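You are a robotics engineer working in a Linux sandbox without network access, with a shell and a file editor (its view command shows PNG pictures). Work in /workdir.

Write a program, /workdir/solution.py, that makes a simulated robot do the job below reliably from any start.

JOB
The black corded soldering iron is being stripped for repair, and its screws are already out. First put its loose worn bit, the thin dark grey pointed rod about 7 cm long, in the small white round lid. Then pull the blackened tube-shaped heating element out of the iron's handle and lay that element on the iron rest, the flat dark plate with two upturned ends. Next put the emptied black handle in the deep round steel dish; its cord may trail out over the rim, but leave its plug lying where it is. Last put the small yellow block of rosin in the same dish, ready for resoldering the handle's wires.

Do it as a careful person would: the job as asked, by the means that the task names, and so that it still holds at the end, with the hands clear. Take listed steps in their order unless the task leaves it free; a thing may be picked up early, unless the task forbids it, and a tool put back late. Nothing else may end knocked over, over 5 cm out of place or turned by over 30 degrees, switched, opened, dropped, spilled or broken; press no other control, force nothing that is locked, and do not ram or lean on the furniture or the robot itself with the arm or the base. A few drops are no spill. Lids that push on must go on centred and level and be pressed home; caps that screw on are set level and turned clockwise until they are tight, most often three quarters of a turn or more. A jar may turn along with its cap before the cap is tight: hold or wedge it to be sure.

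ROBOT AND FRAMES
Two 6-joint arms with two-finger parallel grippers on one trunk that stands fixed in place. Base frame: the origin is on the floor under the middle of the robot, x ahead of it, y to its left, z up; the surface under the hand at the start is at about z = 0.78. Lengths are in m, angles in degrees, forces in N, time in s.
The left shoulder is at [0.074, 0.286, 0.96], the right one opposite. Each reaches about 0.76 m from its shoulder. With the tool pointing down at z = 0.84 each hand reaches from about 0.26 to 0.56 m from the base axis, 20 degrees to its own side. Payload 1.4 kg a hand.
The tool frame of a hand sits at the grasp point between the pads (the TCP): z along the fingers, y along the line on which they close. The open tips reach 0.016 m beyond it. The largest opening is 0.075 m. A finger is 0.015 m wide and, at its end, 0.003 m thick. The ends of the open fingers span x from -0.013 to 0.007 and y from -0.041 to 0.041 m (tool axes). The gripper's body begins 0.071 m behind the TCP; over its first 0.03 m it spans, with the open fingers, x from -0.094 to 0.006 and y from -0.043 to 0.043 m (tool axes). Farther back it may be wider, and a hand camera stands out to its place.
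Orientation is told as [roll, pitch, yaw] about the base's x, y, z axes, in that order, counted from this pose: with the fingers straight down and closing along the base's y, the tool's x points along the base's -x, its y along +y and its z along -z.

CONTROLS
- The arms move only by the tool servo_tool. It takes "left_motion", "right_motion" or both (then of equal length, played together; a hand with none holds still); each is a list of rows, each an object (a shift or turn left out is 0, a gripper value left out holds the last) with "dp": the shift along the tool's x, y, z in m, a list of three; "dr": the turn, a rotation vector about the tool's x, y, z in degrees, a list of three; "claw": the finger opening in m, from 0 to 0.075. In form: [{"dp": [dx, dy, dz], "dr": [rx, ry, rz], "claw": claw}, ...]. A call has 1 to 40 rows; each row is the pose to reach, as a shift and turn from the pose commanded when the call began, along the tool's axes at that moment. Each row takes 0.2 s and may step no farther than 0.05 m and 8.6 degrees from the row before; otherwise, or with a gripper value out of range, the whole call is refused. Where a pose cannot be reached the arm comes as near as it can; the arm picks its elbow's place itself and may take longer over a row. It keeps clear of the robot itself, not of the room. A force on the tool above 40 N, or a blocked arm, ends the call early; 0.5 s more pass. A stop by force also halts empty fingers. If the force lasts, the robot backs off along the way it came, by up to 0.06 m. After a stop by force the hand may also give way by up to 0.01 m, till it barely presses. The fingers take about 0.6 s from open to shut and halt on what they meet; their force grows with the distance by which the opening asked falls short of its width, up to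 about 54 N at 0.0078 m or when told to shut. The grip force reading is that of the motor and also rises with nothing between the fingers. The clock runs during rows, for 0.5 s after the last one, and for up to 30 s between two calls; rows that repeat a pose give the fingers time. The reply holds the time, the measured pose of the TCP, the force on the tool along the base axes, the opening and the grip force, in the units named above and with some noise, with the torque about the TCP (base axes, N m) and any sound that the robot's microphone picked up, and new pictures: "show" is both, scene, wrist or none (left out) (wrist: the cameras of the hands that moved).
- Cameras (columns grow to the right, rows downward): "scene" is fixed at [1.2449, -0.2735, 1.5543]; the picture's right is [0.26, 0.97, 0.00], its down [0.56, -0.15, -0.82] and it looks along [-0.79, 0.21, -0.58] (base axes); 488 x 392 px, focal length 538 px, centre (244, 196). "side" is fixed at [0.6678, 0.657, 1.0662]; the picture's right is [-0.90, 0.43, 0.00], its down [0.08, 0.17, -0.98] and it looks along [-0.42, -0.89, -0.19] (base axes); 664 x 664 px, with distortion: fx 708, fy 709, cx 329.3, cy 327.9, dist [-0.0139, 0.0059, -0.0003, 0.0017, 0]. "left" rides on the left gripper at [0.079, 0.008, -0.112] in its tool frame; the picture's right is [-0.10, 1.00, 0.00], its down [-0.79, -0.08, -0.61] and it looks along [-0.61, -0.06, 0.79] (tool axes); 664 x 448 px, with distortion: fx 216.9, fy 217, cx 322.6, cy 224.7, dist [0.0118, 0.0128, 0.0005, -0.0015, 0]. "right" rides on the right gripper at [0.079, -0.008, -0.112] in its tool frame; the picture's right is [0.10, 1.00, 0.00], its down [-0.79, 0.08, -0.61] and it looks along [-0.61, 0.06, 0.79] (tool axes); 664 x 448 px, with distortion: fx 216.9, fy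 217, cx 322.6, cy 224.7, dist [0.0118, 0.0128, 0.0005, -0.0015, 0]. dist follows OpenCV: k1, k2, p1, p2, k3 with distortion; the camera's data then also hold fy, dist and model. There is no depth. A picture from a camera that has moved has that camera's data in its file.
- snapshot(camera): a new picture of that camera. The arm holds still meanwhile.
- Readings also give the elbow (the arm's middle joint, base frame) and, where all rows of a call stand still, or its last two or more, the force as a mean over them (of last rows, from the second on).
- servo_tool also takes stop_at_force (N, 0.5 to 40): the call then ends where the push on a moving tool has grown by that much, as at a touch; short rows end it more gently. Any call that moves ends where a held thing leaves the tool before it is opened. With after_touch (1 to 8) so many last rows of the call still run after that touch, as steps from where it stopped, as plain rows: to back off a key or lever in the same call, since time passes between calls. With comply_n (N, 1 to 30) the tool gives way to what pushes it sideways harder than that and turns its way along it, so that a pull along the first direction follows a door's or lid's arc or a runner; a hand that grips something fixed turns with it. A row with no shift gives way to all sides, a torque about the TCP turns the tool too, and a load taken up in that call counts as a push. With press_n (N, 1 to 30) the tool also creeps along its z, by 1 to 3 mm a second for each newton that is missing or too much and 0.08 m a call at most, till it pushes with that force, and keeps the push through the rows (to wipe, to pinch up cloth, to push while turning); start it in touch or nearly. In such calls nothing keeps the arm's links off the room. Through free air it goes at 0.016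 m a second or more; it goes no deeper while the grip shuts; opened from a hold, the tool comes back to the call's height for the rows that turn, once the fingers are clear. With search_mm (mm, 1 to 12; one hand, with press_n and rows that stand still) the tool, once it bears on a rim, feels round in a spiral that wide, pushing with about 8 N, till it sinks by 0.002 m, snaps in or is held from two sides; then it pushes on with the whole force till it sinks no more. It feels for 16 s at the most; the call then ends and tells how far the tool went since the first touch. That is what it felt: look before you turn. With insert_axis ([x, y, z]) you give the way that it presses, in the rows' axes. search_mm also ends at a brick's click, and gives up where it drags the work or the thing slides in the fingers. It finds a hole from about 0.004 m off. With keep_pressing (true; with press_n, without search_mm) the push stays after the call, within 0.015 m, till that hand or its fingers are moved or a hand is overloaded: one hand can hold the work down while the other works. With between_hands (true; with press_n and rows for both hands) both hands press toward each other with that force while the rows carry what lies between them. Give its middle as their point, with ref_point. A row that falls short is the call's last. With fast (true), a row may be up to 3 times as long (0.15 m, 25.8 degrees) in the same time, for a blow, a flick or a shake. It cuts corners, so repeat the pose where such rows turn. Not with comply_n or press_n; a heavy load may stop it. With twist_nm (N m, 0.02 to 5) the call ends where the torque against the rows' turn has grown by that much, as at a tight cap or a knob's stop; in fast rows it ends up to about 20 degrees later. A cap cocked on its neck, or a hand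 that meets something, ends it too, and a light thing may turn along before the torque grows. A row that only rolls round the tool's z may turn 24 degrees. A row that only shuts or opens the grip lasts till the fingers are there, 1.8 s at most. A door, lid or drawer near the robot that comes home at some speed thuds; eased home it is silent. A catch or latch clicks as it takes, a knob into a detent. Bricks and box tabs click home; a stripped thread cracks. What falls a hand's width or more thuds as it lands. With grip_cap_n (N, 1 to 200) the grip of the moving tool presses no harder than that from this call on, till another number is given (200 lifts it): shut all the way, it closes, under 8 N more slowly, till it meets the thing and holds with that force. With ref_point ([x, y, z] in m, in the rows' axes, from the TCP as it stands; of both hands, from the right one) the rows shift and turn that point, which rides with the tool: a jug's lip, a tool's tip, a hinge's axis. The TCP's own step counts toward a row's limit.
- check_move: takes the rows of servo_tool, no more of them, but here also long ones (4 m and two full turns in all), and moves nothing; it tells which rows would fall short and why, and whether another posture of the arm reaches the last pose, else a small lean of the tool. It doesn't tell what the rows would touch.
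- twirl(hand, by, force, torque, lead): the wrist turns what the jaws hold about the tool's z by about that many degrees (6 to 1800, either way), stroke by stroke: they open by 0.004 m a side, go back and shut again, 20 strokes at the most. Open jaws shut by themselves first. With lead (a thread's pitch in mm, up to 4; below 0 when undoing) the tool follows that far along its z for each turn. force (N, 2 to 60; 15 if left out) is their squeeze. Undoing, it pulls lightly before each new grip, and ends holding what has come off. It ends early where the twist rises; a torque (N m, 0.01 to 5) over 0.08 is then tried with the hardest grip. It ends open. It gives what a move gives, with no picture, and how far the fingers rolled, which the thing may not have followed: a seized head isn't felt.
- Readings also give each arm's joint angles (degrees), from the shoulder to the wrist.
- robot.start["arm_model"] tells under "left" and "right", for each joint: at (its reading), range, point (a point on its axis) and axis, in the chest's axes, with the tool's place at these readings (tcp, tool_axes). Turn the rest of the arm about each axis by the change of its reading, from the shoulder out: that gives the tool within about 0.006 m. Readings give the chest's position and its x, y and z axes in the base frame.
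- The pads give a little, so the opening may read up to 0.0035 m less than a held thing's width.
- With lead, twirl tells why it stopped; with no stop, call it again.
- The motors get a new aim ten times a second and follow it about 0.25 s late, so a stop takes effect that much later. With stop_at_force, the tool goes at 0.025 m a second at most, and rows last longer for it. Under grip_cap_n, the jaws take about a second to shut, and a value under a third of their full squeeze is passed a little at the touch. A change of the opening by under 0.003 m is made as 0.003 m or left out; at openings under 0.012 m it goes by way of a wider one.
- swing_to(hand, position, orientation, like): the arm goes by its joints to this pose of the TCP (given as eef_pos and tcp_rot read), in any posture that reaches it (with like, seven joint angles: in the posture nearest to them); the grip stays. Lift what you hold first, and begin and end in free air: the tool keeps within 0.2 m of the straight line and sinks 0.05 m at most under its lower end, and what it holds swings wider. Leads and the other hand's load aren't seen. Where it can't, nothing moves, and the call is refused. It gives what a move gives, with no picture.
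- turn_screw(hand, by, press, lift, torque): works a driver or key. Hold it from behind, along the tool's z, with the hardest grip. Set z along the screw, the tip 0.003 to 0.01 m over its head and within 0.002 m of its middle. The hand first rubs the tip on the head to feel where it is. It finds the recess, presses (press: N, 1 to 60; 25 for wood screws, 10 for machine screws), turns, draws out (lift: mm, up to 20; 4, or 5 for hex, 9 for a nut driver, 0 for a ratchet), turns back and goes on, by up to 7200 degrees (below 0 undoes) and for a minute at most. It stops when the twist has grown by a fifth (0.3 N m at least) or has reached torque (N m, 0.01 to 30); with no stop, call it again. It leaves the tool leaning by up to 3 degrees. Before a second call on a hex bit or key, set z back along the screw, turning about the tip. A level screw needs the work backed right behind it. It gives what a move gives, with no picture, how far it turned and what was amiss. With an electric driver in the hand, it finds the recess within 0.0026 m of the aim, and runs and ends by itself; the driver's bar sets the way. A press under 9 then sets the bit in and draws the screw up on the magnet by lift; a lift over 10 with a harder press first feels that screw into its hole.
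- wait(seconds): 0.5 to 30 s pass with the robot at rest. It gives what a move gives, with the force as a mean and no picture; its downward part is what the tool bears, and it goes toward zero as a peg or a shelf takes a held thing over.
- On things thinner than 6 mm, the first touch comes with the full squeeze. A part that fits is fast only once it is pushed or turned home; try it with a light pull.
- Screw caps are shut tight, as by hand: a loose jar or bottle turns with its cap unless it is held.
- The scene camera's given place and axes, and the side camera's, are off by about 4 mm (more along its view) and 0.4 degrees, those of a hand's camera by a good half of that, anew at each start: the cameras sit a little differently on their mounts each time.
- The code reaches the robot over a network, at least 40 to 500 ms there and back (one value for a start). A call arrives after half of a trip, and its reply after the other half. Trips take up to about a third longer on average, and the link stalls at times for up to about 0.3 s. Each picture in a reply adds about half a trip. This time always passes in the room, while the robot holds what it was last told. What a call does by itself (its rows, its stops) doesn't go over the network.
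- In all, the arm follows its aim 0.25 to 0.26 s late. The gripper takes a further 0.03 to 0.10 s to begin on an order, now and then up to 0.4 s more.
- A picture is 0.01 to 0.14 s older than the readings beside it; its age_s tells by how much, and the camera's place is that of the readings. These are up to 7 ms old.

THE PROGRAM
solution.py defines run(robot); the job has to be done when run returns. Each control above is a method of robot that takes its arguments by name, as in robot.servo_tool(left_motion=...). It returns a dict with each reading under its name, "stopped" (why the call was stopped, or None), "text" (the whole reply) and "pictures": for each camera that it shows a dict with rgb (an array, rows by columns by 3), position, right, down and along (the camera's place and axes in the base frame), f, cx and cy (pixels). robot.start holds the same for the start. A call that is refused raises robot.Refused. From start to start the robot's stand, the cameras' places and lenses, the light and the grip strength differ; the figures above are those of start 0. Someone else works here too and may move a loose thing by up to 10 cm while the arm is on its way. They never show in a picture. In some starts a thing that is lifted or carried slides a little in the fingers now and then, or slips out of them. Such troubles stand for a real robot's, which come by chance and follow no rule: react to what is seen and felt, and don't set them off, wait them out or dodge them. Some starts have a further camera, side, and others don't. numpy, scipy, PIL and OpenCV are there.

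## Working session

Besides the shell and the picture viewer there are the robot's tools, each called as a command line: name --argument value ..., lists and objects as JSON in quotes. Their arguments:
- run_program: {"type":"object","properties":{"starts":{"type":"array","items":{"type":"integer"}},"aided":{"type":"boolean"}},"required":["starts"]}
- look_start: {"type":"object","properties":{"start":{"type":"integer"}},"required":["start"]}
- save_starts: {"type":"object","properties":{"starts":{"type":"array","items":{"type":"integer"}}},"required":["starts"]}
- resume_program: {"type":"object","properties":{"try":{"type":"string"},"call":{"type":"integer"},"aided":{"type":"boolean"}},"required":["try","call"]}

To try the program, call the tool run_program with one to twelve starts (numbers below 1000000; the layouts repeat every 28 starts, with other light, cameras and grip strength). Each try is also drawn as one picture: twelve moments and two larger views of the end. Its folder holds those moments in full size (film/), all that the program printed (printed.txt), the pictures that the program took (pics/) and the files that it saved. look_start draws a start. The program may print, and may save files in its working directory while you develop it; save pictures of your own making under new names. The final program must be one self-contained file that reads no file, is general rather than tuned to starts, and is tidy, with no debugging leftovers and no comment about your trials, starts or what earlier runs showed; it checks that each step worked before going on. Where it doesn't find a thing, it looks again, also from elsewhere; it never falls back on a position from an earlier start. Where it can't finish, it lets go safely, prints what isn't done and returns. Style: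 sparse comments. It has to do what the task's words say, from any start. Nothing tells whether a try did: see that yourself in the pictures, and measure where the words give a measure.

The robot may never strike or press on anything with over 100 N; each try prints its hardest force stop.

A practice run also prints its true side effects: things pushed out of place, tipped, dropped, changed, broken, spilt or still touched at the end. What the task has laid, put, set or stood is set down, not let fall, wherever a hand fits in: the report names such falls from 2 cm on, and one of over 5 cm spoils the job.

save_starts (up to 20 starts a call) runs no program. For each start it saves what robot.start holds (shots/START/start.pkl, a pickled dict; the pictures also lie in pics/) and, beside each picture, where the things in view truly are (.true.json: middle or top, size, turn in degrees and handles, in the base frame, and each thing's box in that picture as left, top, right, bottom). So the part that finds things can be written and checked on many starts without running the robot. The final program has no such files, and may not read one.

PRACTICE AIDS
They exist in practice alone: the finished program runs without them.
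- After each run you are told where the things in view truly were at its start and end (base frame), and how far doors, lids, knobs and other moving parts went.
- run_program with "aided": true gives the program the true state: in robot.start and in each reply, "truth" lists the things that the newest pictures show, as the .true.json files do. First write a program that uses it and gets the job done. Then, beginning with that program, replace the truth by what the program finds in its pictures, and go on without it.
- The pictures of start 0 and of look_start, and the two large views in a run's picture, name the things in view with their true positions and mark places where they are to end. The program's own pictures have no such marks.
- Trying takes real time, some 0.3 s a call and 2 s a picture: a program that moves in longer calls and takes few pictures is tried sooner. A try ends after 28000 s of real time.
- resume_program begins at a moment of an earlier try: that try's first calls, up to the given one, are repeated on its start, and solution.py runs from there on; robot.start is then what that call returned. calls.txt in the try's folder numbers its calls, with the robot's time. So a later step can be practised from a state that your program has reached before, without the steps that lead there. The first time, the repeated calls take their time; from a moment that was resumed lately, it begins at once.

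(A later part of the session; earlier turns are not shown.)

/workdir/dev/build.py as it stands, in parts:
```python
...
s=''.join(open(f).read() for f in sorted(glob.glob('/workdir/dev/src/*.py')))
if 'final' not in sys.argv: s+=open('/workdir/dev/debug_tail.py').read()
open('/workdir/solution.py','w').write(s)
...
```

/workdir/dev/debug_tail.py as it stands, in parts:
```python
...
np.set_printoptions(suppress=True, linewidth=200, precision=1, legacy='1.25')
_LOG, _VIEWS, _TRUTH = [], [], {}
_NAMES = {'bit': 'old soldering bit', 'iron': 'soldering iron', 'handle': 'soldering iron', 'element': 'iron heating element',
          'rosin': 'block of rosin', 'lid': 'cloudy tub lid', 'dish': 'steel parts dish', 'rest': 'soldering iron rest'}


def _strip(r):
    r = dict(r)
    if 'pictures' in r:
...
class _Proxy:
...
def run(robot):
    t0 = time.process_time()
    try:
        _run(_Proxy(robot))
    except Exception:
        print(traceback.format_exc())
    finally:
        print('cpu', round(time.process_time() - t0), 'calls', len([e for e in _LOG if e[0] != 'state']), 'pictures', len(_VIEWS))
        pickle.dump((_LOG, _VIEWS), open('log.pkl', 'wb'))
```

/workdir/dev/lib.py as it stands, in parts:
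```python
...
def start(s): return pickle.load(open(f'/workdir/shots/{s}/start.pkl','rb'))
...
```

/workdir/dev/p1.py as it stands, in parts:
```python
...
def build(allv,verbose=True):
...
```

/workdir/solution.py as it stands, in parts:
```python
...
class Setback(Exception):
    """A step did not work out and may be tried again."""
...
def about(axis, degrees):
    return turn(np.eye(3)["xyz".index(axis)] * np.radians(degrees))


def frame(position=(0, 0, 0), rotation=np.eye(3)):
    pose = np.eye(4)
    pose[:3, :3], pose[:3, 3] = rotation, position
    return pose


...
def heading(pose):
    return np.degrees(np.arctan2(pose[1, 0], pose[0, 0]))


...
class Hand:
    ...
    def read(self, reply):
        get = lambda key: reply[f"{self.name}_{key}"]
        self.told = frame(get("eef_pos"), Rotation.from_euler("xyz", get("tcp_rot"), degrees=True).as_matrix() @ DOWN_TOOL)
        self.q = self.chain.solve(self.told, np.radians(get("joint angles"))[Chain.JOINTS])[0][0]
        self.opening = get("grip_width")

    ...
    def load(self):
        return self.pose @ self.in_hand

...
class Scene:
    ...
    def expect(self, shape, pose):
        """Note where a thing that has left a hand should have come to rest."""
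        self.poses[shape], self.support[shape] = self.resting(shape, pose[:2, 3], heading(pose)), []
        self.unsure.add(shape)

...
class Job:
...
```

```bash
cd /workdir && grep -n -E "Setback|UNSURE|UNLOCATED|STOPPED|heard|search|Traceback" runs/009_*/printed.txt | grep -v "search.*True" | cut -c1-230; for d in runs/009_*; do echo $d $(grep -E "^== |GRASP" $d/printed.txt | awk '{printf "%s ", ($1=="GRASP"? "G":$2)}'); done
```

```text
runs/009_start12/printed.txt:105:   [94] t=140.5 left rows=3 pos=[360.6  70.7 823.9] rot=[-5.7, -27.9, -78.1] F=[-1.0, 1.0, 0.2] w=13.5  miss=[-14.   30.  -13.7] heard=pop
runs/009_start12/printed.txt:106:   [94] t=140.5 right rows=3 pos=[ 401.5 -148.8  839.7] rot=[0.8, -9.4, 97.7] F=[-0.5, -0.8, -1.4] w=24.0  miss=[  1.3 -27.4  -0. ] heard=pop
runs/009_start13/printed.txt:115:   [105] t=168.8 left rows=3 pos=[436.4 114.3 829.1] rot=[-8.8, -14.8, -85.5] F=[-3.3, 2.3, -0.7] w=13.7  miss=[ -3.9  63.2 -16.6] heard=pop
runs/009_start13/printed.txt:116:   [105] t=168.8 right rows=3 pos=[ 414.1 -147.7  840.9] rot=[1.4, -32.9, 81.0] F=[3.1, 1.5, -2.2] w=24.0  miss=[ -7.2 -27.1  -5.8] heard=pop
runs/009_start14/printed.txt:113:   [103] t=153.2 left rows=3 pos=[448.3 133.7 829.4] rot=[-0.1, -23.9, -98.2] F=[4.5, -1.8, 0.2] w=13.6  miss=[ 6.1 23.3 -2.4] heard=pop
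runs/009_start14/printed.txt:114:   [103] t=153.2 right rows=3 pos=[420.7 -59.7 836. ] rot=[3.3, -34.3, 82.1] F=[1.6, 0.6, -2.4] w=24.1  miss=[ -2.2 -13.4  -2.5] heard=pop
runs/009_start15/printed.txt:71:STOPPED stopped in row 11 (right hand): the held thing left the tool; the commanded pose is now the measured one
runs/009_start15/printed.txt:73:Setback: the iron slipped out of the right hand.
runs/009_start15/printed.txt:132:   [120] t=225.7 left rows=4 pos=[441.9 114.5 827. ] rot=[-3.5, -21.7, -93.4] F=[-0.5, -0.6, -1.0] w=13.7  miss=[ 3.2 36.8 -4.8] heard=pop
runs/009_start15/printed.txt:133:   [120] t=225.7 right rows=4 pos=[ 419.7 -102.4  833.2] rot=[0.1, -28.1, 84.8] F=[0.1, 0.6, -0.8] w=23.9  miss=[ -5.6 -22.4  -5.2] heard=pop
runs/009_start16/printed.txt:98:   [90] t=146.9 left rows=3 pos=[365.7  38.2 832.7] rot=[-4.5, -31.3, -89.6] F=[4.7, -2.9, -0.8] w=13.6  miss=[ -6.3  37.4 -14.8] heard=pop
runs/009_start16/printed.txt:99:   [90] t=146.9 right rows=3 pos=[ 349.1 -192.4  836.5] rot=[6.4, -10.6, 82.0] F=[3.0, 1.5, -1.9] w=24.1  miss=[-11.6 -30.3  -2.3] heard=pop
runs/009_start16/printed.txt:166:       handle [531.9 -71.1 819. ] h=26 s=-6 err=[ 0.9 -1.1  0. ] [0.47, 0.47, 0.13, 0.3, 0.2, 0.24, 0.23] UNSURE
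runs/009_start17/printed.txt:103:   [96] t=154.5 left rows=4 pos=[444.   32.3 838.7] rot=[1.0, -23.1, -97.0] F=[-1.9, 0.7, 1.2] w=13.5  miss=[ 5.9 37.9 -7.7] heard=pop
runs/009_start17/printed.txt:104:   [96] t=154.5 right rows=4 pos=[ 415.8 -181.5  831.4] rot=[5.7, -30.7, 79.3] F=[-2.9, 1.0, -1.6] w=24.0  miss=[ -6.6 -20.3  -5.2] heard=pop
runs/009_start18/printed.txt:100:   [93] t=142.5 left rows=3 pos=[441.3 152.1 829. ] rot=[-0.5, -21.1, -94.7] F=[-0.3, 0.7, 0.7] w=13.7  miss=[ 3.2 33.3 -4.9] heard=pop
runs/009_start18/printed.txt:101:   [93] t=142.5 right rows=3 pos=[422.5 -62.1 830.8] rot=[-0.4, -29.1, 85.1] F=[2.4, 0.7, -2.6] w=24.1  miss=[ -2.  -21.5  -6.2] heard=pop
runs/009_start19/printed.txt:113:   [98] t=160.3 left rows=3 pos=[440.7 131.4 825.6] rot=[-0.2, -16.0, -94.9] F=[-0.9, 0.4, 0.2] w=13.6  miss=[ 2.9 53.6 -9.9] heard=pop
runs/009_start19/printed.txt:114:   [98] t=160.3 right rows=3 pos=[ 412.  -115.   827.1] rot=[2.2, -27.6, 82.8] F=[1.5, -1.0, -2.7] w=24.2  miss=[-10.1 -32.8  -8.4] heard=pop
runs/009_start12 pick G put strip pick G pull_apart put put pick G put review wind_up
runs/009_start13 pick G put strip pick G pull_apart put put pick G put review wind_up
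runs/009_start14 pick G G put strip pick G pull_apart put put pick G put review wind_up
runs/009_start15 pick G put strip pick G recover strip pick G pull_apart put put pick G put review wind_up
runs/009_start16 pick G put strip pick G pull_apart put put pick G put review wind_up
runs/009_start17 pick G put strip pick G pull_apart put put pick G put review wind_up
runs/009_start18 pick G put strip pick G pull_apart put put pick G put review wind_up
runs/009_start19 pick G put strip pick G pull_apart put put pick G put review wind_up
```

View /workdir/runs/009_start15/film.png

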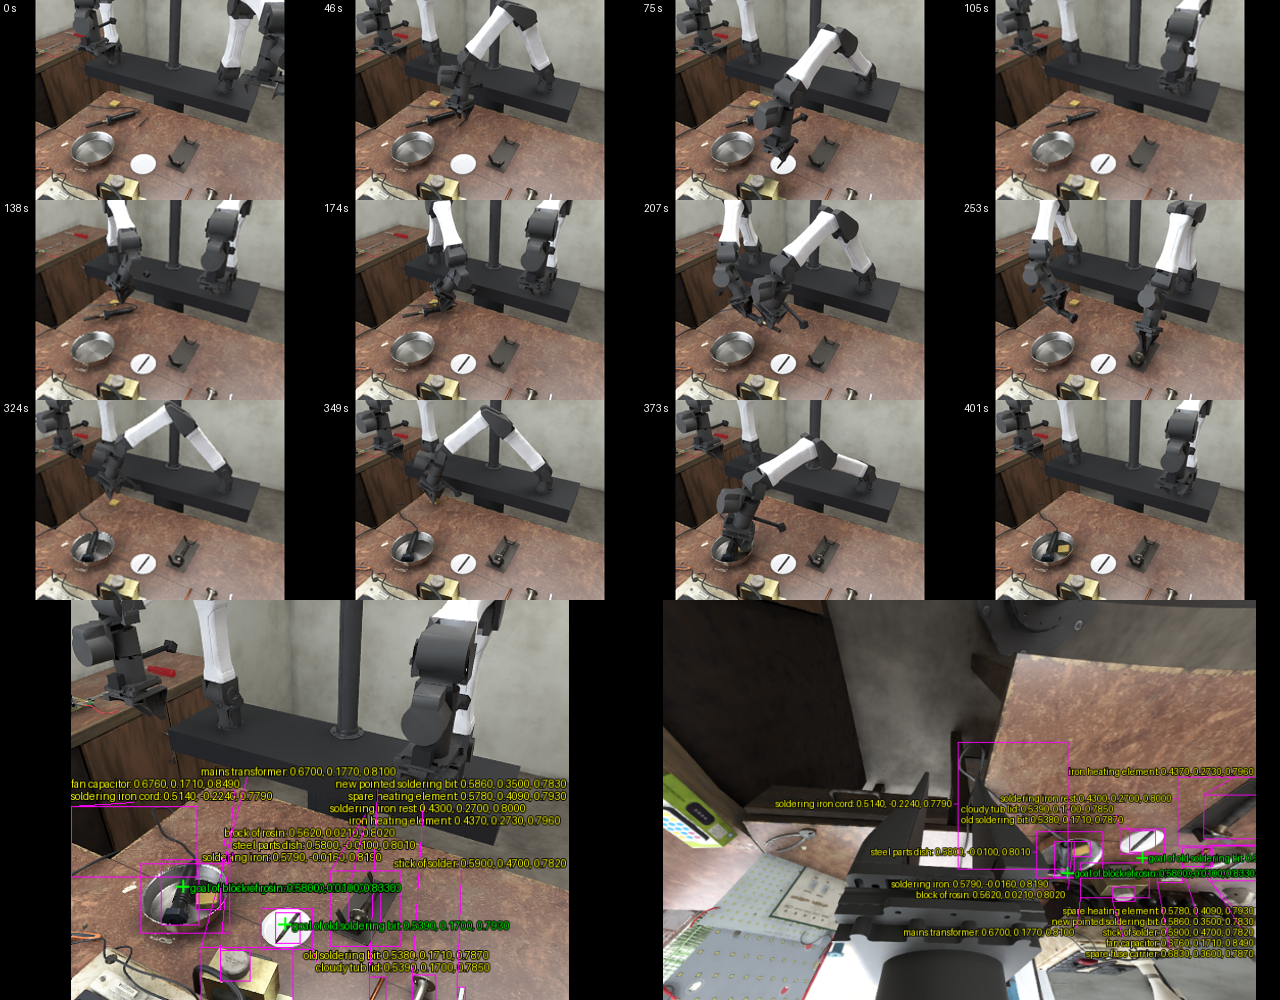

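```bash
cd /workdir && sed -n 58,100p runs/009_start15/printed.txt | cut -c1-240; echo; sed -n 1,30p runs/009_start14/printed.txt | cut -c1-240
```

```text
GRASP iron 0.7 right [-26.3   0.    3.3] [ 5.7  0.  -8.2] 0.024
   [50] t=104.8 left rows=20 pos=[290.6 319.  981.9] rot=[0.3, 0.5, 0.6] F=[5.7, -0.9, 1.7] w=16.1  miss=[-0.  -0.4  1. ]
   [51] t=110.5 right rows=24 pos=[353.6 -20.9 847.7] rot=[-1.2, -41.0, -28.4] F=[0.7, -0.8, 0.0] w=48.1  miss=[1.  2.1 1.3]
     look[52] right shift=[ 0.2 -3.  -3.6] 0.9deg keys=12
   [55] t=116.1 right rows=6 pos=[350.3 -20.  816.8] rot=[-0.7, -41.0, -28.7] F=[-0.1, -2.2, 1.1] w=48.1  miss=[-1.8 -1.  -0. ]
     look[56] right shift=[ 0.4 -0.2 -0. ] 0.1deg keys=12
   [59] t=120.9 right rows=2 pos=[351.9 -19.4 804.5] rot=[-0.3, -41.0, -29.5] F=[-1.1, -0.9, 1.3] w=48.1  miss=[ 0.2 -0.8 -0.2]
     look[60] right shift=[-0.8  1.3 -0.1] 0.2deg keys=12
   [63] t=126.1 right rows=3 pos=[351.6 -19.2 804.4] rot=[-0.2, -41.1, -29.4] F=[-0.8, -1.6, 0.1] w=24.1 
   [64] t=128.2 right rows=6 pos=[349.1 -22.9 819.7] rot=[-1.8, -40.9, -28.4] F=[-1.3, -1.3, -4.1] w=24.1  miss=[-2.6 -3.3 -4.8]
     look[65] right shift=[-0.4 -0.1 -0.7] 0.1deg keys=12
       lid [538.1 168.9 790. ] h=0 s=0 err=[-0.9 -1.1] [0.56, 0.63] 
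       HELD iron [373.7 -45.1 810.8] h=-32 s=4 err=[ 1.7 -0.1 -0.2] [0.68, 0.68, 0.68] in_hand [-20.7   0.   18. ] 35.1
STOPPED stopped in row 11 (right hand): the held thing left the tool; the commanded pose is now the measured one
   [68] t=135.4 right rows=40 pos=[361.3 -30.6 883.2] rot=[-9.9, -29.9, -10.5] F=[-0.5, -0.9, -0.1] w=0.0 stopped in row 11 (right hand): the held thing left the tool; the commanded pose is now the measured one miss=[-68.6  31.7  38.4]
Setback: the iron slipped out of the right hand.
== recover
   [69] t=136.5 left rows=1 pos=[289.4 318.5 981.6] rot=[0.3, 0.6, 0.6] F=[-1.6, 0.2, -1.1] w=16.1  miss=[-0.2 -0.5  0. ]
   [69] t=136.5 right rows=1 pos=[361.3 -30.6 883.2] rot=[-9.9, -29.8, -10.5] F=[-1.2, 0.5, 0.0] w=0.0  miss=[ 0.  0. -0.]
   [70] t=138.2 right rows=3 pos=[361.3 -30.6 883.2] rot=[-9.9, -29.8, -10.5] F=[-0.2, 0.3, 0.0] w=11.0 
   [71] t=140.9 right rows=9 pos=[361.3 -33.8 941.1] rot=[-10.4, -29.5, -10.3] F=[-0.6, 0.4, -2.2] w=11.0  miss=[-0.2 -2.  -2.2]
     look[72] left shift=[ 0.9 -0.2  0.7] 0.7deg keys=12
     look[72] right shift=[-0.6  0.3  0.5] 0.1deg keys=12
       rosin [ 297.4 -133.5  788. ] h=1 s=0 err=[1.4 0.5 0. ] [0.6] 
       iron [356.4 -68.4 796. ] h=-38 s=4 err=[ 0.4 -0.4 -1. ] [0.12, 0.15, 0.66, 0.28, 0.27, 0.22, 0.2] 
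== strip
== pick iron
GRASP iron 0.68 right [-26.3   0.    3.3] [ 5.7 -0.  -8.2] 0.024
   [75] t=150.2 right rows=10 pos=[334.5 -45.2 848.8] rot=[-0.1, -40.9, -35.9] F=[0.2, 0.2, 1.0] w=48.1  miss=[-1.5  0.4 -1.1]
     look[76] right shift=[ 1.7 -1.   0.3] 0.3deg keys=12
   [79] t=155.8 right rows=5 pos=[334.7 -44.  816.7] rot=[0.2, -40.9, -36.2] F=[-0.4, -0.1, 2.1] w=48.1  miss=[ 0.1 -0.2  0.3]
     look[80] right shift=[-0.2  0.6  0.2] 0.1deg keys=12
       lid [540.  169.5 790. ] h=0 s=0 err=[ 1.  -0.5] [0.53, 0.64] 
   [83] t=161.0 right rows=3 pos=[336.6 -43.9 805.2] rot=[0.3, -40.9, -36.4] F=[0.1, 2.4, 1.1] w=48.1  miss=[1.1 0.7 1.1]
   [84] t=162.1 right rows=1 pos=[334.1 -45.4 803.2] rot=[-0.9, -40.9, -35.5] F=[-0.5, -2.7, 0.4] w=48.1  miss=[-1.4 -0.8 -0.9]
   [85] t=163.2 right rows=1 pos=[335.4 -46.4 803.3] rot=[-0.8, -40.9, -35.6] F=[-1.6, 1.6, 0.0] w=47.9  miss=[-0.1 -1.8 -0.8]
     look[86] right shift=[-1.2  1.2 -0.1] 0.3deg keys=12
       iron [357.9 -69.1 796. ] h=-39 s=4 err=[ 1.9 -1.1 -1. ] [0.64, 0.66] 
   [89] t=168.1 right rows=1 pos=[337.  -46.6 803.8] rot=[-0.3, -41.0, -36.5] F=[1.2, 0.4, -1.8] w=48.1  miss=[ 0.1 -0.5 -0.4]
   [90] t=169.6 right rows=3 pos=[337.2 -46.7 803.9] rot=[-0.3, -41.0, -36.6] F=[-0.5, -0.5, 0.2] w=23.9 
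   [91] t=171.5 right rows=5 pos=[336.7 -48.4 820.1] rot=[-1.2, -40.7, -35.9] F=[0.4, 0.5, -3.2] w=23.9  miss=[-0.6 -1.3 -3.9]
     look[92] right shift=[ 0.1  0.2 -0.5] 0.1deg keys=12
       HELD iron [357.1 -70.7 812.5] h=-39 s=4 err=[ 2.1 -1.7 -0.5] [0.56, 0.59, 0.59] in_hand [-19.9   0.   16.5] 35.1

   [1] t=2.2 left rows=8 pos=[300.  130.7 948.8] rot=[-0.3, 0.0, -0.2] F=[-0.7, 0.5, 1.1] w=75.0  miss=[ 0.   0.7 -1.2]
   [1] t=2.2 right rows=8 pos=[ 300.4 -130.   950.2] rot=[0.1, -0.3, -0.1] F=[2.8, 3.5, 0.6] w=75.0  miss=[0.4 0.  0.2]
   [3] t=6.0 left rows=10 pos=[398.8 141.3 928.8] rot=[-0.1, 0.2, 0.0] F=[-5.6, 1.5, -2.3] w=75.0  miss=[-1.1  1.3 -1.1]
   [3] t=6.0 right rows=10 pos=[ 400.1 -140.3  929. ] rot=[-0.1, 0.3, 0.3] F=[-8.9, -2.7, -2.7] w=75.0  miss=[ 0.2 -0.3 -0.9]
   [5] t=9.6 left rows=9 pos=[361.1 300.6 950.8] rot=[0.5, -0.1, 0.1] F=[4.8, -0.7, 0.5] w=75.0  miss=[1.1 0.6 0.8]
   [5] t=9.6 right rows=9 pos=[ 360.7 -299.6  950.2] rot=[-0.2, -0.2, 0.0] F=[4.6, 0.8, 1.5] w=75.0  miss=[0.7 0.4 0.2]
map scene right left side left right left right left right [('left', array([ 0.2, -0.5,  0.6,  0.1,  0.7,  3.5])), ('right', array([ 0.7, -0.2,  0.4,  0.6,  2.1,  0.4]))]
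       search dish True [0.7, 0.17, 0.26, 0.28, 0.19, 0.17, 0.23, 0.18]
       search lid True [0.81, 0.15, 0.1, 0.2, 0.2, 0.22, 0.19, 0.2]
       search rest True [0.68, 0.23, 0.26, 0.23, 0.18, 0.27, 0.22, 0.22]
       search iron True [0.71, 0.24, 0.24, 0.18, 0.17, 0.2, 0.2, 0.21, 0.3]
       search rosin True [0.27, 0.26, 0.11, 0.16, 0.2, 0.1, 0.1, 0.08, 0.01, 0.05]
       search bit True [0.12, 0.12, 0.19, 0.18, 0.17, 0.16, 0.13, 0.14, 0.21, 0.2]
       dish [580.1  41.4 822. ] h=0 s=0 err=[0.1 1.4] [0.7, 0.17, 0.26, 0.28, 0.19, 0.17, 0.23] 
       lid [539.9 221.  790. ] h=0 s=0 err=[-0.1  1. ] [0.81, 0.15, 0.1, 0.2, 0.2, 0.22, 0.19] 
       rest [430.8 320.9 782. ] h=-0 s=0 err=[0.8 0.9] [0.68, 0.23, 0.26, 0.23, 0.18, 0.27, 0.22] 
       iron [374.9  10.8 796. ] h=-32 s=4 err=[-0.1  1.8  0. ] [0.71, 0.24, 0.24, 0.18, 0.17, 0.2, 0.2] 
       rosin [300.9 -78.  788. ] h=0 s=0 err=[0.9 2.  0. ] [0.73, 0.27, 0.26, 0.11, 0.16, 0.2, 0.1] 
       bit [346.6 101.5 783.5] h=-0 s=0 err=[0.6 1.5 0.5] [0.34, 0.4, 0.66, 0.42, 0.42, 0.39, 0.43] 
== pick bit
GRASP bit 0.14 left [-7.   0.  12.8] [ 3.1 -0.  -9.5] 0.007
   [7] t=28.2 right rows=6 pos=[ 290.3 -320.6  980.7] rot=[1.8, -0.9, -0.5] F=[3.5, 2.1, 0.8] w=75.0  miss=[-0.3  0.5  0.2]
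   [8] t=31.7 left rows=14 pos=[335.6 101.  837.3] rot=[0.9, -16.7, -3.6] F=[-1.5, 2.7, 2.2] w=28.6  miss=[-2.7  0.9 -3.7]
     look[9] left shift=[-0.9  2.7 -0.3] 0.7deg keys=10
       bit [297.4 121.  783.5] h=-1 s=0 err=[0.4 1.  0.5] [0.04, 0.05, 0.69, 0.43, 0.0, 0.29, 0.42] 
GRASP bit 0.57 left [-3.5  0.  13. ] [  0.3  -0.  -10. ] 0.007
   [12] t=36.8 left rows=5 pos=[293.8 116.2 841.7] rot=[-1.1, -1.6, -3.8] F=[-3.2, 0.8, 1.3] w=28.6  miss=[ 0.1 -0.8  0.1]
     look[13] left shift=[ 0.5 -1.5  0.3] 0.4deg keys=10
   [16] t=41.1 left rows=6 pos=[295.  118.4 807.4] rot=[-1.1, -1.7, -3.7] F=[-2.6, 0.1, 3.0] w=28.6  miss=[ 2.   0.1 -0.6]
     look[17] left shift=[-0.2  0.4 -0. ] 0.0deg keys=11
```

```bash
cd /workdir && cat dev/build.py && python3 - <<'EOF'
s=open('/workdir/dev/debug_tail.py').read()
s=s.replace('''_LOG, _VIEWS, _TRUTH = [], [], {}
''','''_LOG, _VIEWS, _TRUTH = [], [], {}
import builtins
_OUT = []
def print(*a):
    line = ' '.join(str(x) for x in a); _OUT.append(line)
    if line.startswith(('Setback', 'Giving', 'Not done', 'All four', 'Traceback', 'cpu', 'DRILL')): builtins.print(line)
''')
s=s.replace('''        pickle.dump((_LOG, _VIEWS), open('log.pkl', 'wb'))''','''        pickle.dump((_LOG, _VIEWS), open('log.pkl', 'wb'))
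        open('debug.txt', 'w').write('\\n'.join(_OUT) + '\\n')''')
open('/workdir/dev/debug_tail.py','w').write(s)
open('/workdir/dev/drill_tail.py','w').write('''

# ================= drill: set each thing down on the bench once and blur where it is thought to be =================
_put, _DRILLED = Job.put, set()
def _drill(job, hand, vessel=None):
    shape = hand.holding
    if vessel is None or shape in _DRILLED:
        return _put(job, hand, vessel)
    _DRILLED.add(shape)
    rng = np.random.default_rng(int(abs(job.rig.robot.start['left_eef_pos'][0]) * 1e4) + len(_DRILLED))
    free = job.scene.free_spots
    goal = job.scene.poses[vessel][:3, 3]
    via = frame(hand.load[:3, 3] + rng.uniform(0.1, 0.7) * (goal - hand.load[:3, 3]), about('z', heading(hand.load) + rng.uniform(-50, 50)))
    job.scene.free_spots = lambda s, load: free(s, via)
    try:
        _put(job, hand)
    finally:
        del job.scene.free_spots
    print('DRILL', shape.name, 'set down at', job.scene.poses[shape][:3, 3] * 1000, round(heading(job.scene.poses[shape])))
    p = job.scene.poses[shape]
    job.scene.expect(shape, frame(p[:3, 3] + np.r_[rng.uniform(-0.05, 0.05, 2), 0], about('z', heading(p) + rng.uniform(-60, 60))))
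    job.missing.add(shape); job.set_down.discard(shape)
    raise Setback('drill')
Job.put = _drill
''')
open('/workdir/dev/build.py','w').write('''import glob, sys
text = ''.join(open(f).read() for f in sorted(glob.glob('/workdir/dev/src/*.py')))
if 'final' not in sys.argv: text += open('/workdir/dev/debug_tail.py').read()
if 'drill' in sys.argv: text += open('/workdir/dev/drill_tail.py').read()
if 'noside' in sys.argv: text += """
_init = _Proxy.__init__
def _noside(self, robot):
    _init(self, robot); self.start = {**self.start, 'pictures': {c: p for c, p in self.start['pictures'].items() if c != 'side'}}
_Proxy.__init__ = _noside
"""
open('/workdir/solution.py', 'w').write(text)
print(text.count('\\n'), 'lines')
''')
EOF
python3 dev/build.py drill noside && python3 -c "
import runpy; runpy.run_path('/workdir/solution.py')"
```

```text
import glob,sys
s=''.join(open(f).read() for f in sorted(glob.glob('/workdir/dev/src/*.py')))
if 'final' not in sys.argv: s+=open('/workdir/dev/debug_tail.py').read()
open('/workdir/solution.py','w').write(s)
compile(s,'solution.py','exec'); print(len(s.splitlines()),'lines')
1752 lines
```

run_program --starts '[20,21,22,23]' --aided true

```text
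start 20: the program ran to its end; ended at 428 s after 302 calls; force stops 0; side effects: none; picture: runs/010_start20/film.png
truly, at the start (base frame, m): old soldering bit middle [0.296, 0.0, 0.783], turned -90.0 degrees; cloudy tub lid middle [0.49, 0.12, 0.785], turned -90.0 degrees; soldering iron middle [0.325, -0.091, 0.796], turned 58.0 degrees; steel parts dish middle [0.53, -0.06, 0.801], turned -90.0 degrees; block of rosin middle [0.25, -0.18, 0.788], turned -90.0 degrees; iron heating element middle [0.411, -0.144, 0.803], turned 58.0 degrees; soldering iron cord middle [0.418, -0.249, 0.773]; soldering iron rest middle [0.38, 0.22, 0.8], turned -90.0 degrees; fan capacitor middle [0.626, 0.121, 0.849], turned -90.0 degrees; mains transformer middle [0.62, 0.127, 0.81], turned -79.0 degrees; new pointed soldering bit middle [0.536, 0.3, 0.783], turned -90.0 degrees; spare heating element middle [0.528, 0.359, 0.793], turned 60.0 degrees
truly, at the end (base frame, m): old soldering bit middle [0.491, 0.121, 0.787], turned -90.0 degrees; cloudy tub lid middle [0.49, 0.12, 0.785], turned -90.0 degrees; soldering iron middle [0.53, -0.066, 0.819], turned 119.0 degrees; steel parts dish middle [0.53, -0.06, 0.801], turned -90.0 degrees; block of rosin middle [0.514, -0.03, 0.802], turned -61.0 degrees; iron heating element middle [0.381, 0.22, 0.796], turned -90.0 degrees; soldering iron rest middle [0.38, 0.22, 0.8], turned -90.0 degrees; soldering iron cord middle [0.458, -0.27, 0.779]; spare heating element middle [0.528, 0.359, 0.793], turned 60.0 degrees; new pointed soldering bit middle [0.536, 0.3, 0.783], turned -90.0 degrees; stick of solder middle [0.54, 0.42, 0.782], turned -84.0 degrees; spare fuse carrier middle [0.633, 0.31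, 0.787], turned -80.0 degrees; fan capacitor middle [0.626, 0.121, 0.849], turned -90.0 degrees; mains transformer middle [0.62, 0.127, 0.81], turned -79.0 degrees; tin of nuts middle [0.485, 0.65, 0.8], turned -90.0 degrees; amplifier bass knob middle [0.69, 0.319, 0.826], turned to -0.0 degrees (shut -135.0, open 135.0)
truly, parts that move: amplifier treble knob turns from -135 (shut) to 135 (open) degrees: -0 at the start, -0 to -0 on the way, -0 at the end; amplifier bass knob turns from -135 (shut) to 135 (open) degrees: -0 at the start, -0 to -0 on the way, -0 at the end; test board main switch turns from -8 (shut) to 8 (open) degrees: -8 at the start, -8 to -8 on the way, -8 at the end
Setback: the bit is not where it was.
DRILL bit set down at [392.7  63.2 783.5] 0
Setback: drill.
DRILL element set down at [358.9 131.7 793.5] 118
Setback: drill.
DRILL handle set down at [ 386.4 -141.9  796. ] 90
Setback: drill.
DRILL rosin set down at [ 278.1 -161.4  788. ] -6
Setback: drill.
All four steps are done.
cpu 91 calls 303 pictures 163

start 21: the program ran to its end; ended at 523 s after 365 calls; force stops 0; side effects: none; picture: runs/010_start21/film.png
truly, at the start (base frame, m): old soldering bit middle [0.346, 0.0, 0.783], turned -90.0 degrees; cloudy tub lid middle [0.54, 0.12, 0.785], turned -90.0 degrees; soldering iron middle [0.375, -0.091, 0.796], turned 58.0 degrees; steel parts dish middle [0.58, -0.06, 0.801], turned -90.0 degrees; block of rosin middle [0.3, -0.18, 0.788], turned -90.0 degrees; iron heating element middle [0.461, -0.144, 0.803], turned 58.0 degrees; soldering iron cord middle [0.468, -0.249, 0.773]; soldering iron rest middle [0.43, 0.22, 0.8], turned -90.0 degrees; fan capacitor middle [0.676, 0.121, 0.849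], turned -90.0 degrees
truly, at the end (base frame, m): old soldering bit middle [0.539, 0.121, 0.787], turned -90.0 degrees; cloudy tub lid middle [0.539, 0.12, 0.785], turned -90.0 degrees; soldering iron middle [0.581, -0.064, 0.819], turned 116.0 degrees; steel parts dish middle [0.58, -0.06, 0.801], turned -90.0 degrees; block of rosin middle [0.564, -0.03, 0.802], turned -61.0 degrees; iron heating element middle [0.429, 0.222, 0.796], turned -91.0 degrees; soldering iron rest middle [0.43, 0.22, 0.8], turned -90.0 degrees; soldering iron cord middle [0.511, -0.271, 0.779]; spare heating element middle [0.578, 0.359, 0.793], turned 60.0 degrees; new pointed soldering bit middle [0.586, 0.3, 0.783], turned -90.0 degrees; stick of solder middle [0.59, 0.42, 0.782], turned -84.0 degrees; spare fuse carrier middle [0.683, 0.31, 0.787], turned -80.0 degrees; tin of nuts middle [0.535, 0.65, 0.8], turned -90.0 degrees
truly, parts that move: amplifier treble knob turns from -135 (shut) to 135 (open) degrees: -0 at the start, -0 to -0 on the way, -0 at the end; amplifier bass knob turns from -135 (shut) to 135 (open) degrees: -0 at the start, -0 to -0 on the way, -0 at the end; test board main switch turns from -8 (shut) to 8 (open) degrees: -8 at the start, -8 to -8 on the way, -8 at the end
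DRILL bit set down at [442.5  55.3 783.5] 14
Setback: drill.
DRILL element set down at [444.6  60.3 793.5] 99
Setback: drill.
DRILL handle set down at [ 436.7 -130.9  796. ] 61
Setback: drill.
DRILL rosin set down at [463.2 -32.9 788. ] 27
Setback: drill.
All four steps are done.
cpu 101 calls 366 pictures 180

start 22: the program ran to its end; ended at 569 s after 313 calls; force stops 0; side effects: none; picture: runs/010_start22/film.png
truly, at the start (base frame, m): old soldering bit middle [0.346, 0.1, 0.783], turned -90.0 degrees; cloudy tub lid middle [0.54, 0.22, 0.785], turned -90.0 degrees; soldering iron middle [0.375, 0.009, 0.796], turned 58.0 degrees; steel parts dish middle [0.58, 0.04, 0.801], turned -90.0 degrees; block of rosin middle [0.3, -0.08, 0.788], turned -90.0 degrees; iron heating element middle [0.461, -0.044, 0.803], turned 58.0 degrees; soldering iron rest middle [0.43, 0.32, 0.8], turned -90.0 degrees; soldering iron cord middle [0.468, -0.149, 0.773]; fan capacitor middle [0.676, 0.221, 0.849], turned -90.0 degrees; mains transformer middle [0.67, 0.227, 0.81], turned -79.0 degrees; new pointed soldering bit middle [0.586, 0.4, 0.783], turned -90.0 degrees
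truly, at the end (base frame, m): old soldering bit middle [0.539, 0.22, 0.787], turned -75.0 degrees; cloudy tub lid middle [0.54, 0.22, 0.785], turned -90.0 degrees; soldering iron middle [0.579, 0.034, 0.819], turned 119.0 degrees; steel parts dish middle [0.58, 0.04, 0.801], turned -90.0 degrees; block of rosin middle [0.563, 0.067, 0.802], turned -144.0 degrees; iron heating element middle [0.433, 0.321, 0.796], turned -90.0 degrees; soldering iron rest middle [0.43, 0.32, 0.8], turned -90.0 degrees; soldering iron cord middle [0.508, -0.171, 0.779]; new pointed soldering bit middle [0.586, 0.4, 0.783], turned -90.0 degrees; spare heating element middle [0.578, 0.459, 0.793], turned 60.0 degrees; stick of solder middle [0.59, 0.52, 0.782], turned -84.0 degrees; fan capacitor middle [0.676, 0.221, 0.849], turned -90.0 degrees; mains transformer middle [0.67, 0.227, 0.81], turned -79.0 degrees; spare fuse carrier middle [0.683, 0.41, 0.787], turned -80.0 degrees
truly, parts that move: amplifier treble knob turns from -135 (shut) to 135 (open) degrees: -0 at the start, -0 to -0 on the way, -0 at the end; amplifier bass knob turns from -135 (shut) to 135 (open) degrees: -0 at the start, -0 to -0 on the way, -0 at the end; test board main switch turns from -8 (shut) to 8 (open) degrees: -8 at the start, -8 to -8 on the way, -8 at the end
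DRILL bit set down at [363.5 122.2 783.5] 15
Setback: drill.
DRILL element set down at [414.  230.9 793.5] 97
Setback: drill.
DRILL handle set down at [437.7 -22.  796. ] 83
Setback: drill.
DRILL rosin set down at [383.6 -37.5 788. ] 8
Setback: drill.
All four steps are done.
cpu 86 calls 314 pictures 158

start 23: the program ran to its end; ended at 590 s after 337 calls; force stops 0; side effects: none; picture: runs/010_start23/film.png
truly, at the start (base frame, m): old soldering bit middle [0.346, 0.05, 0.783], turned -90.0 degrees; cloudy tub lid middle [0.54, 0.17, 0.785], turned -90.0 degrees; soldering iron middle [0.375, -0.041, 0.796], turned 58.0 degrees; steel parts dish middle [0.58, -0.01, 0.801], turned -90.0 degrees; block of rosin middle [0.3, -0.13, 0.788], turned -90.0 degrees; iron heating element middle [0.461, -0.094, 0.803], turned 58.0 degrees; soldering iron cord middle [0.468, -0.199, 0.773]; soldering iron rest middle [0.43, 0.27, 0.8], turned -90.0 degrees
truly, at the end (base frame, m): old soldering bit middle [0.539, 0.171, 0.787], turned -90.0 degrees; cloudy tub lid middle [0.54, 0.17, 0.785], turned -90.0 degrees; soldering iron middle [0.579, -0.016, 0.819], turned 113.0 degrees; steel parts dish middle [0.58, -0.01, 0.801], turned -90.0 degrees; block of rosin middle [0.57, 0.026, 0.802], turned -162.0 degrees; iron heating element middle [0.432, 0.271, 0.796], turned -92.0 degrees; soldering iron rest middle [0.43, 0.27, 0.8], turned -90.0 degrees; soldering iron cord middle [0.513, -0.222, 0.779]; spare heating element middle [0.578, 0.409, 0.793], turned 60.0 degrees; new pointed soldering bit middle [0.586, 0.35, 0.783], turned -90.0 degrees; stick of solder middle [0.59, 0.47, 0.782], turned -84.0 degrees; fan capacitor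 middle [0.676, 0.171, 0.849], turned -90.0 degrees; spare fuse carrier middle [0.683, 0.36, 0.787], turned -80.0 degrees; mains transformer middle [0.67, 0.177, 0.81], turned -79.0 degrees
truly, parts that move: amplifier treble knob turns from -135 (shut) to 135 (open) degrees: -0 at the start, -0 to -0 on the way, -0 at the end; amplifier bass knob turns from -135 (shut) to 135 (open) degrees: -0 at the start, -0 to -0 on the way, -0 at the end; amplifier volume knob turns from -135 (shut) to 135 (open) degrees: -0 at the start, -0 to -0 on the way, -0 at the end; test board main switch turns from -8 (shut) to 8 (open) degrees: -8 at the start, -8 to -8 on the way, -8 at the end
DRILL bit set down at [490.5 110.  783.5] -4
Setback: drill.
DRILL element set down at [445.9 114.4 793.5] 79
Setback: drill.
DRILL handle set down at [ 380.5 -101.2  796. ] 63
Setback: drill.
DRILL rosin set down at [384.6 -88.8 788. ] 5
Setback: drill.
All four steps are done.
cpu 99 calls 338 pictures 176
```

```bash
cd /workdir && grep -n -E "UNSURE|UNLOCATED|STOPPED|search.*False|Traceback" runs/010_*/debug.txt | cut -c1-200; for d in runs/010_*; do echo $d $(grep -E "^== |GRASP" $d/debug.txt | awk '{printf "%s ", ($1=="GRASP"? "G"$3:$2)}'); done; sed -n 18,42p runs/010_start20/debug.txt | cut -c1-200
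```

```text
runs/010_start20/debug.txt:25:       bit [296.5   2.6 783.5] h=-0 s=0 err=[-65.5 -29.4   0.5] [0.07, 0.08, 0.24, 0.46, 0.0, 0.0, 0.75] UNSURE
runs/010_start20/debug.txt:230:       bit [492.2 122.7 787. ] h=0 s=0 err=[ 1.2  1.7 -0. ] [0.44, 0.45, 0.24, 0.64, 0.49, 0.0, 0.0] UNSURE
runs/010_start21/debug.txt:193:       element [420.1  12.6 793.5] h=75 s=-7 err=[-24.9 -52.4   0.5] [0.13, 0.16, 0.33, 0.11, 0.17, 0.13, 0.15] UNSURE
runs/010_start21/debug.txt:198:       element [420.1  12.6 793.5] h=75 s=-7 err=[-24.9 -52.4   0.5] [0.07, 0.16, 0.61, 0.34, 0.37, 0.23, 0.24] UNSURE
runs/010_start21/debug.txt:203:       element [420.1  12.6 793.5] h=75 s=-7 err=[-24.9 -52.4   0.5] [0.07, 0.17, 0.61, 0.3, 0.28, 0.29, 0.22] UNSURE
runs/010_start21/debug.txt:208:       element [420.1  12.6 793.5] h=75 s=-7 err=[-24.9 -52.4   0.5] [0.06, 0.14, 0.61, 0.25, 0.26, 0.31, 0.21] UNSURE
runs/010_start21/debug.txt:217:       element [420.1  12.6 793.5] h=75 s=-7 err=[-24.9 -52.4   0.5] [0.15, 0.23, 0.6, 0.3, 0.21, 0.18, 0.3] UNSURE
runs/010_start21/debug.txt:222:       element [420.1  12.6 793.5] h=75 s=-7 err=[-24.9 -52.4   0.5] [0.05, 0.16, 0.22, 0.22, 0.22, 0.22, 0.16] UNSURE
runs/010_start21/debug.txt:223:       search element False [0.2, 0.26, 0.22, 0.16, 0.19, 0.17, 0.24, 0.23, 0.24, 0.26]
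runs/010_start23/debug.txt:179:       element [488.5  84.5 793.5] h=22 s=-7 err=[ 43.5 -25.5   0.5] [0.16, 0.15, 0.27, 0.33, 0.17, 0.3, 0.19] UNSURE
runs/010_start23/debug.txt:184:       element [488.5  84.5 793.5] h=22 s=-7 err=[ 43.5 -25.5   0.5] [0.2, 0.23, 0.53, 0.49, 0.3, 0.17, 0.22] UNSURE
runs/010_start23/debug.txt:188:       element [488.5  84.5 793.5] h=22 s=-7 err=[ 43.5 -25.5   0.5] [0.16, 0.18, 0.53, 0.49, 0.29, 0.14, 0.27] UNSURE
runs/010_start23/debug.txt:192:       element [488.5  84.5 793.5] h=22 s=-7 err=[ 43.5 -25.5   0.5] [0.15, 0.6, 0.51, 0.28, 0.13, 0.26, 0.14] UNSURE
runs/010_start23/debug.txt:201:       element [488.5  84.5 793.5] h=22 s=-7 err=[ 43.5 -25.5   0.5] [0.2, 0.2, 0.51, 0.5, 0.23, 0.21, 0.19] UNSURE
runs/010_start23/debug.txt:213:       element [445.2 114.2 793.5] h=78 s=-7 err=[0.2 4.2 0.5] [0.33, 0.23, 0.28, 0.13, 0.25, 0.43, 0.22] UNSURE
runs/010_start23/debug.txt:216:       element [445.2 114.2 793.5] h=78 s=-7 err=[0.2 4.2 0.5] [0.1, 0.25, 0.34, 0.23, 0.3, 0.13, 0.19] UNSURE
runs/010_start23/debug.txt:255:       handle [386.7 -98.3 796. ] h=72 s=4 err=[ 0.7  1.7 -3. ] [0.33, 0.12, 0.4, 0.36, 0.34, 0.15, 0.21] UNSURE
runs/010_start20 pick G0.55 recover pick G0.14 put recover pick G0.14 put strip pick G3.2 pull_apart put recover pick G0.13 put put recover pick G0.03 put pick G1.62 put recover pick G1.62 put review wind_up
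runs/010_start21 pick G0.14 put recover pick G0.14 put strip pick G0.74 pull_apart put recover put pick G0.13 put pick G0.19 put recover pick G0.2 put pick G3.45 G3.45 put recover pick G5.34 put review wind_up
runs/010_start22 pick G0.14 put recover pick G0.14 put strip pick G0.68 pull_apart put recover pick G0.13 put put recover pick G1.18 put pick G1.48 put recover pick G0.75 put review wind_up
runs/010_start23 pick G0.14 put recover pick G0.23 put strip pick G0.68 pull_apart put recover put pick G0.13 put pick G0.18 put recover pick G0.18 put pick G2.85 put recover pick G2.49 put review wind_up
       rosin [ 250.3 -177.1  788. ] h=-1 s=0 err=[0.3 2.9 0. ] [0.73, 0.32, 0.17, 0.28, 0.19, 0.17, 0.1] 
       bit [296.5   2.6 783.5] h=-0 s=0 err=[0.5 2.6 0.5] [0.69, 0.41, 0.33, 0.45, 0.46, 0.43, 0.41] 
== pick bit
GRASP bit 0.55 left [-3.5  0.  13. ] [  0.3   0.  -10. ] 0.007
   [7] t=26.2 right rows=7 pos=[ 292.3 -323.3  983. ] rot=[-1.6, -3.6, 4.4] F=[2.6, 0.2, 1.8] w=75.0  miss=[1.  2.  1.8]
   [8] t=30.6 left rows=19 pos=[290.8  -1.2 844.5] rot=[-1.2, 0.1, -2.3] F=[-2.1, 4.1, 0.8] w=29.3  miss=[ 0.4 -2.9  1.6]
     look[9] left shift=[ 0.1  3.  -1.4] 0.7deg keys=9
       bit [296.5   2.6 783.5] h=-0 s=0 err=[-65.5 -29.4   0.5] [0.07, 0.08, 0.24, 0.46, 0.0, 0.0, 0.75] UNSURE
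Setback: the bit is not where it was.
== recover
   [11] t=33.9 left rows=1 pos=[291.   -2.  844.3] rot=[-1.3, 0.0, -2.3] F=[0.8, 0.0, 0.7] w=29.3  miss=[ 0.2 -0.7 -0.3]
   [11] t=33.9 right rows=1 pos=[ 291.8 -323.1  983. ] rot=[-1.6, -3.5, 4.4] F=[3.2, 0.4, 1.3] w=75.0  miss=[-0.3  0.2  0.1]
   [12] t=35.0 left rows=3 pos=[291.5  -1.9 844.3] rot=[-1.4, -0.1, -2.3] F=[1.2, -1.1, 1.1] w=40.3 
   [13] t=37.4 left rows=9 pos=[291.    0.6 903. ] rot=[-1.0, 0.3, -2.2] F=[0.3, -0.3, -2.6] w=40.3  miss=[-0.8  1.8 -1.5]
     look[14] left shift=[-0.5 -0.8 -0.5] 0.1deg keys=9
     look[14] right shift=[-0.3  0.1  0.6] 0.3deg keys=9
       bit [362.9  34.7 783.5] h=-3 s=0 err=[0.9 2.7 0.5] [0.09, 0.09, 0.43, 0.72, 0.34, 0.0, 0.0] 
== pick bit
GRASP bit 0.14 left [-7.   0.  12.8] [ 3.1  0.  -9.5] 0.007
   [16] t=43.1 left rows=8 pos=[354.9  31.9 842.7] rot=[-0.8, -16.6, -5.6] F=[0.5, -1.7, 1.7] w=29.3  miss=[ 0.7 -0.2 -0.2]
     look[17] left shift=[-1.6 -1.1  0.2] 0.2deg keys=9
   [19] t=47.0 left rows=7 pos=[356.5  34.1 810.3] rot=[-0.8, -17.0, -5.0] F=[0.3, -0.3, 1.6] w=29.3  miss=[0.8 1.2 0.9]
     look[20] left shift=[0.6 0.3 0.4] 0.1deg keys=9
   [22] t=50.2 left rows=3 pos=[355.   32.8 797.6] rot=[-0.8, -16.9, -5.0] F=[0.6, -0.1, 2.7] w=29.4  miss=[-0.1  0.3  0.7]
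     look[23] left shift=[1.  1.3 0.2] 0.3deg keys=9
```

```bash
cd /workdir && cat > dev/e12.py <<'EOF'
# per-run maxima: true displacement of things not held, forces, estimate errors
import sys,glob,pickle,numpy as np
np.set_printoptions(suppress=True,precision=1,linewidth=200,legacy='1.25')
NAMES={'bit': 'old soldering bit', 'iron': 'soldering iron', 'handle': 'soldering iron', 'element': 'iron heating element','rosin': 'block of rosin', 'lid': 'cloudy tub lid', 'dish': 'steel parts dish', 'rest': 'soldering iron rest'}
for pat in sys.argv[1:]:
  for d in sorted(glob.glob(f'/workdir/runs/{pat}*')):
    log,_=pickle.load(open(d+'/log.pkl','rb')); worst={}; F=[]; n=0
    for name,k,r in log:
        if name=='state':
            for s,p in {**r['poses'],**r['held']}.items():
                t=r['truth'].get(NAMES[s])
                if t: 
                    e=np.linalg.norm(p[:2,3]-t['centre'][:2])*1000
                    if e>worst.get(s,(0,))[0]: worst[s]=(round(e),k)
        elif name!='start':
            n+=1
            for h in ('left','right'):
                if h+'_contact_force' in r: F.append((round(abs(r[h+'_contact_force'][2]),1),n,h))
    print(d.split('/')[-1],worst,sorted(F)[-3:])
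EOF
python3 dev/e12.py 009 010
```

```text
009_start12 {'dish': (3, 128), 'lid': (2, 185), 'rest': (2, 29), 'iron': (3, 65), 'rosin': (4, 65), 'bit': (3, 150), 'element': (3, 98), 'handle': (5, 177)} [(4.4, 57, 'right'), (4.5, 62, 'right'), (4.7, 40, 'left')]
009_start13 {'dish': (3, 157), 'lid': (3, 132), 'rest': (2, 11), 'iron': (2, 73), 'rosin': (4, 177), 'bit': (7, 30), 'element': (2, 109), 'handle': (4, 204)} [(5.4, 104, 'right'), (5.5, 125, 'left'), (6.3, 126, 'left')]
009_start14 {'dish': (2, 11), 'lid': (2, 55), 'rest': (2, 135), 'iron': (2, 6), 'rosin': (5, 177), 'bit': (3, 130), 'element': (2, 107), 'handle': (5, 121)} [(5.1, 27, 'left'), (5.3, 26, 'left'), (6.5, 20, 'left')]
009_start15 {'dish': (2, 163), 'lid': (2, 94), 'rest': (1, 195), 'iron': (3, 94), 'rosin': (3, 94), 'bit': (5, 34), 'element': (3, 195), 'handle': (2, 209)} [(5.9, 20, 'left'), (6.3, 139, 'left'), (6.4, 138, 'left')]
009_start16 {'dish': (3, 45), 'lid': (3, 60), 'rest': (2, 175), 'iron': (2, 65), 'rosin': (4, 161), 'bit': (3, 24), 'element': (3, 171), 'handle': (4, 135)} [(3.9, 110, 'left'), (4.0, 63, 'right'), (4.3, 62, 'right')]
009_start17 {'dish': (3, 15), 'lid': (3, 148), 'rest': (3, 21), 'iron': (3, 29), 'rosin': (4, 166), 'bit': (3, 41), 'element': (4, 183), 'handle': (4, 126)} [(4.9, 19, 'left'), (7.0, 22, 'left'), (8.3, 23, 'left')]
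009_start18 {'dish': (2, 38), 'lid': (2, 19), 'rest': (2, 19), 'iron': (3, 66), 'rosin': (2, 6), 'bit': (2, 120), 'element': (2, 105), 'handle': (1, 166)} [(4.9, 17, 'left'), (5.1, 16, 'left'), (5.1, 20, 'left')]
009_start19 {'dish': (4, 41), 'lid': (3, 50), 'rest': (4, 21), 'iron': (3, 50), 'rosin': (3, 174), 'bit': (7, 117), 'element': (3, 193), 'handle': (2, 106)} [(5.8, 16, 'left'), (5.8, 18, 'left'), (6.0, 23, 'left')]
010_start20 {'dish': (3, 180), 'lid': (3, 162), 'rest': (3, 21), 'iron': (4, 24), 'rosin': (4, 99), 'bit': (72, 10), 'element': (6, 125), 'handle': (19, 191)} [(4.0, 208, 'right'), (4.3, 185, 'right'), (5.8, 186, 'right')]
010_start21 {'dish': (6, 109), 'lid': (6, 276), 'rest': (6, 204), 'iron': (9, 115), 'rosin': (9, 347), 'bit': (6, 74), 'element': (58, 175), 'handle': (9, 156)} [(7.0, 19, 'left'), (7.0, 243, 'right'), (7.1, 59, 'left')]
010_start22 {'dish': (3, 293), 'lid': (3, 221), 'rest': (2, 137), 'iron': (4, 104), 'rosin': (4, 310), 'bit': (3, 65), 'element': (4, 126), 'handle': (4, 310)} [(7.2, 18, 'left'), (7.7, 59, 'left'), (8.0, 60, 'left')]
010_start23 {'dish': (4, 253), 'lid': (3, 6), 'rest': (4, 28), 'iron': (5, 106), 'rosin': (6, 281), 'bit': (4, 6), 'element': (50, 157), 'handle': (6, 123)} [(7.2, 151, 'right'), (7.6, 56, 'left'), (8.2, 20, 'left')]
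```

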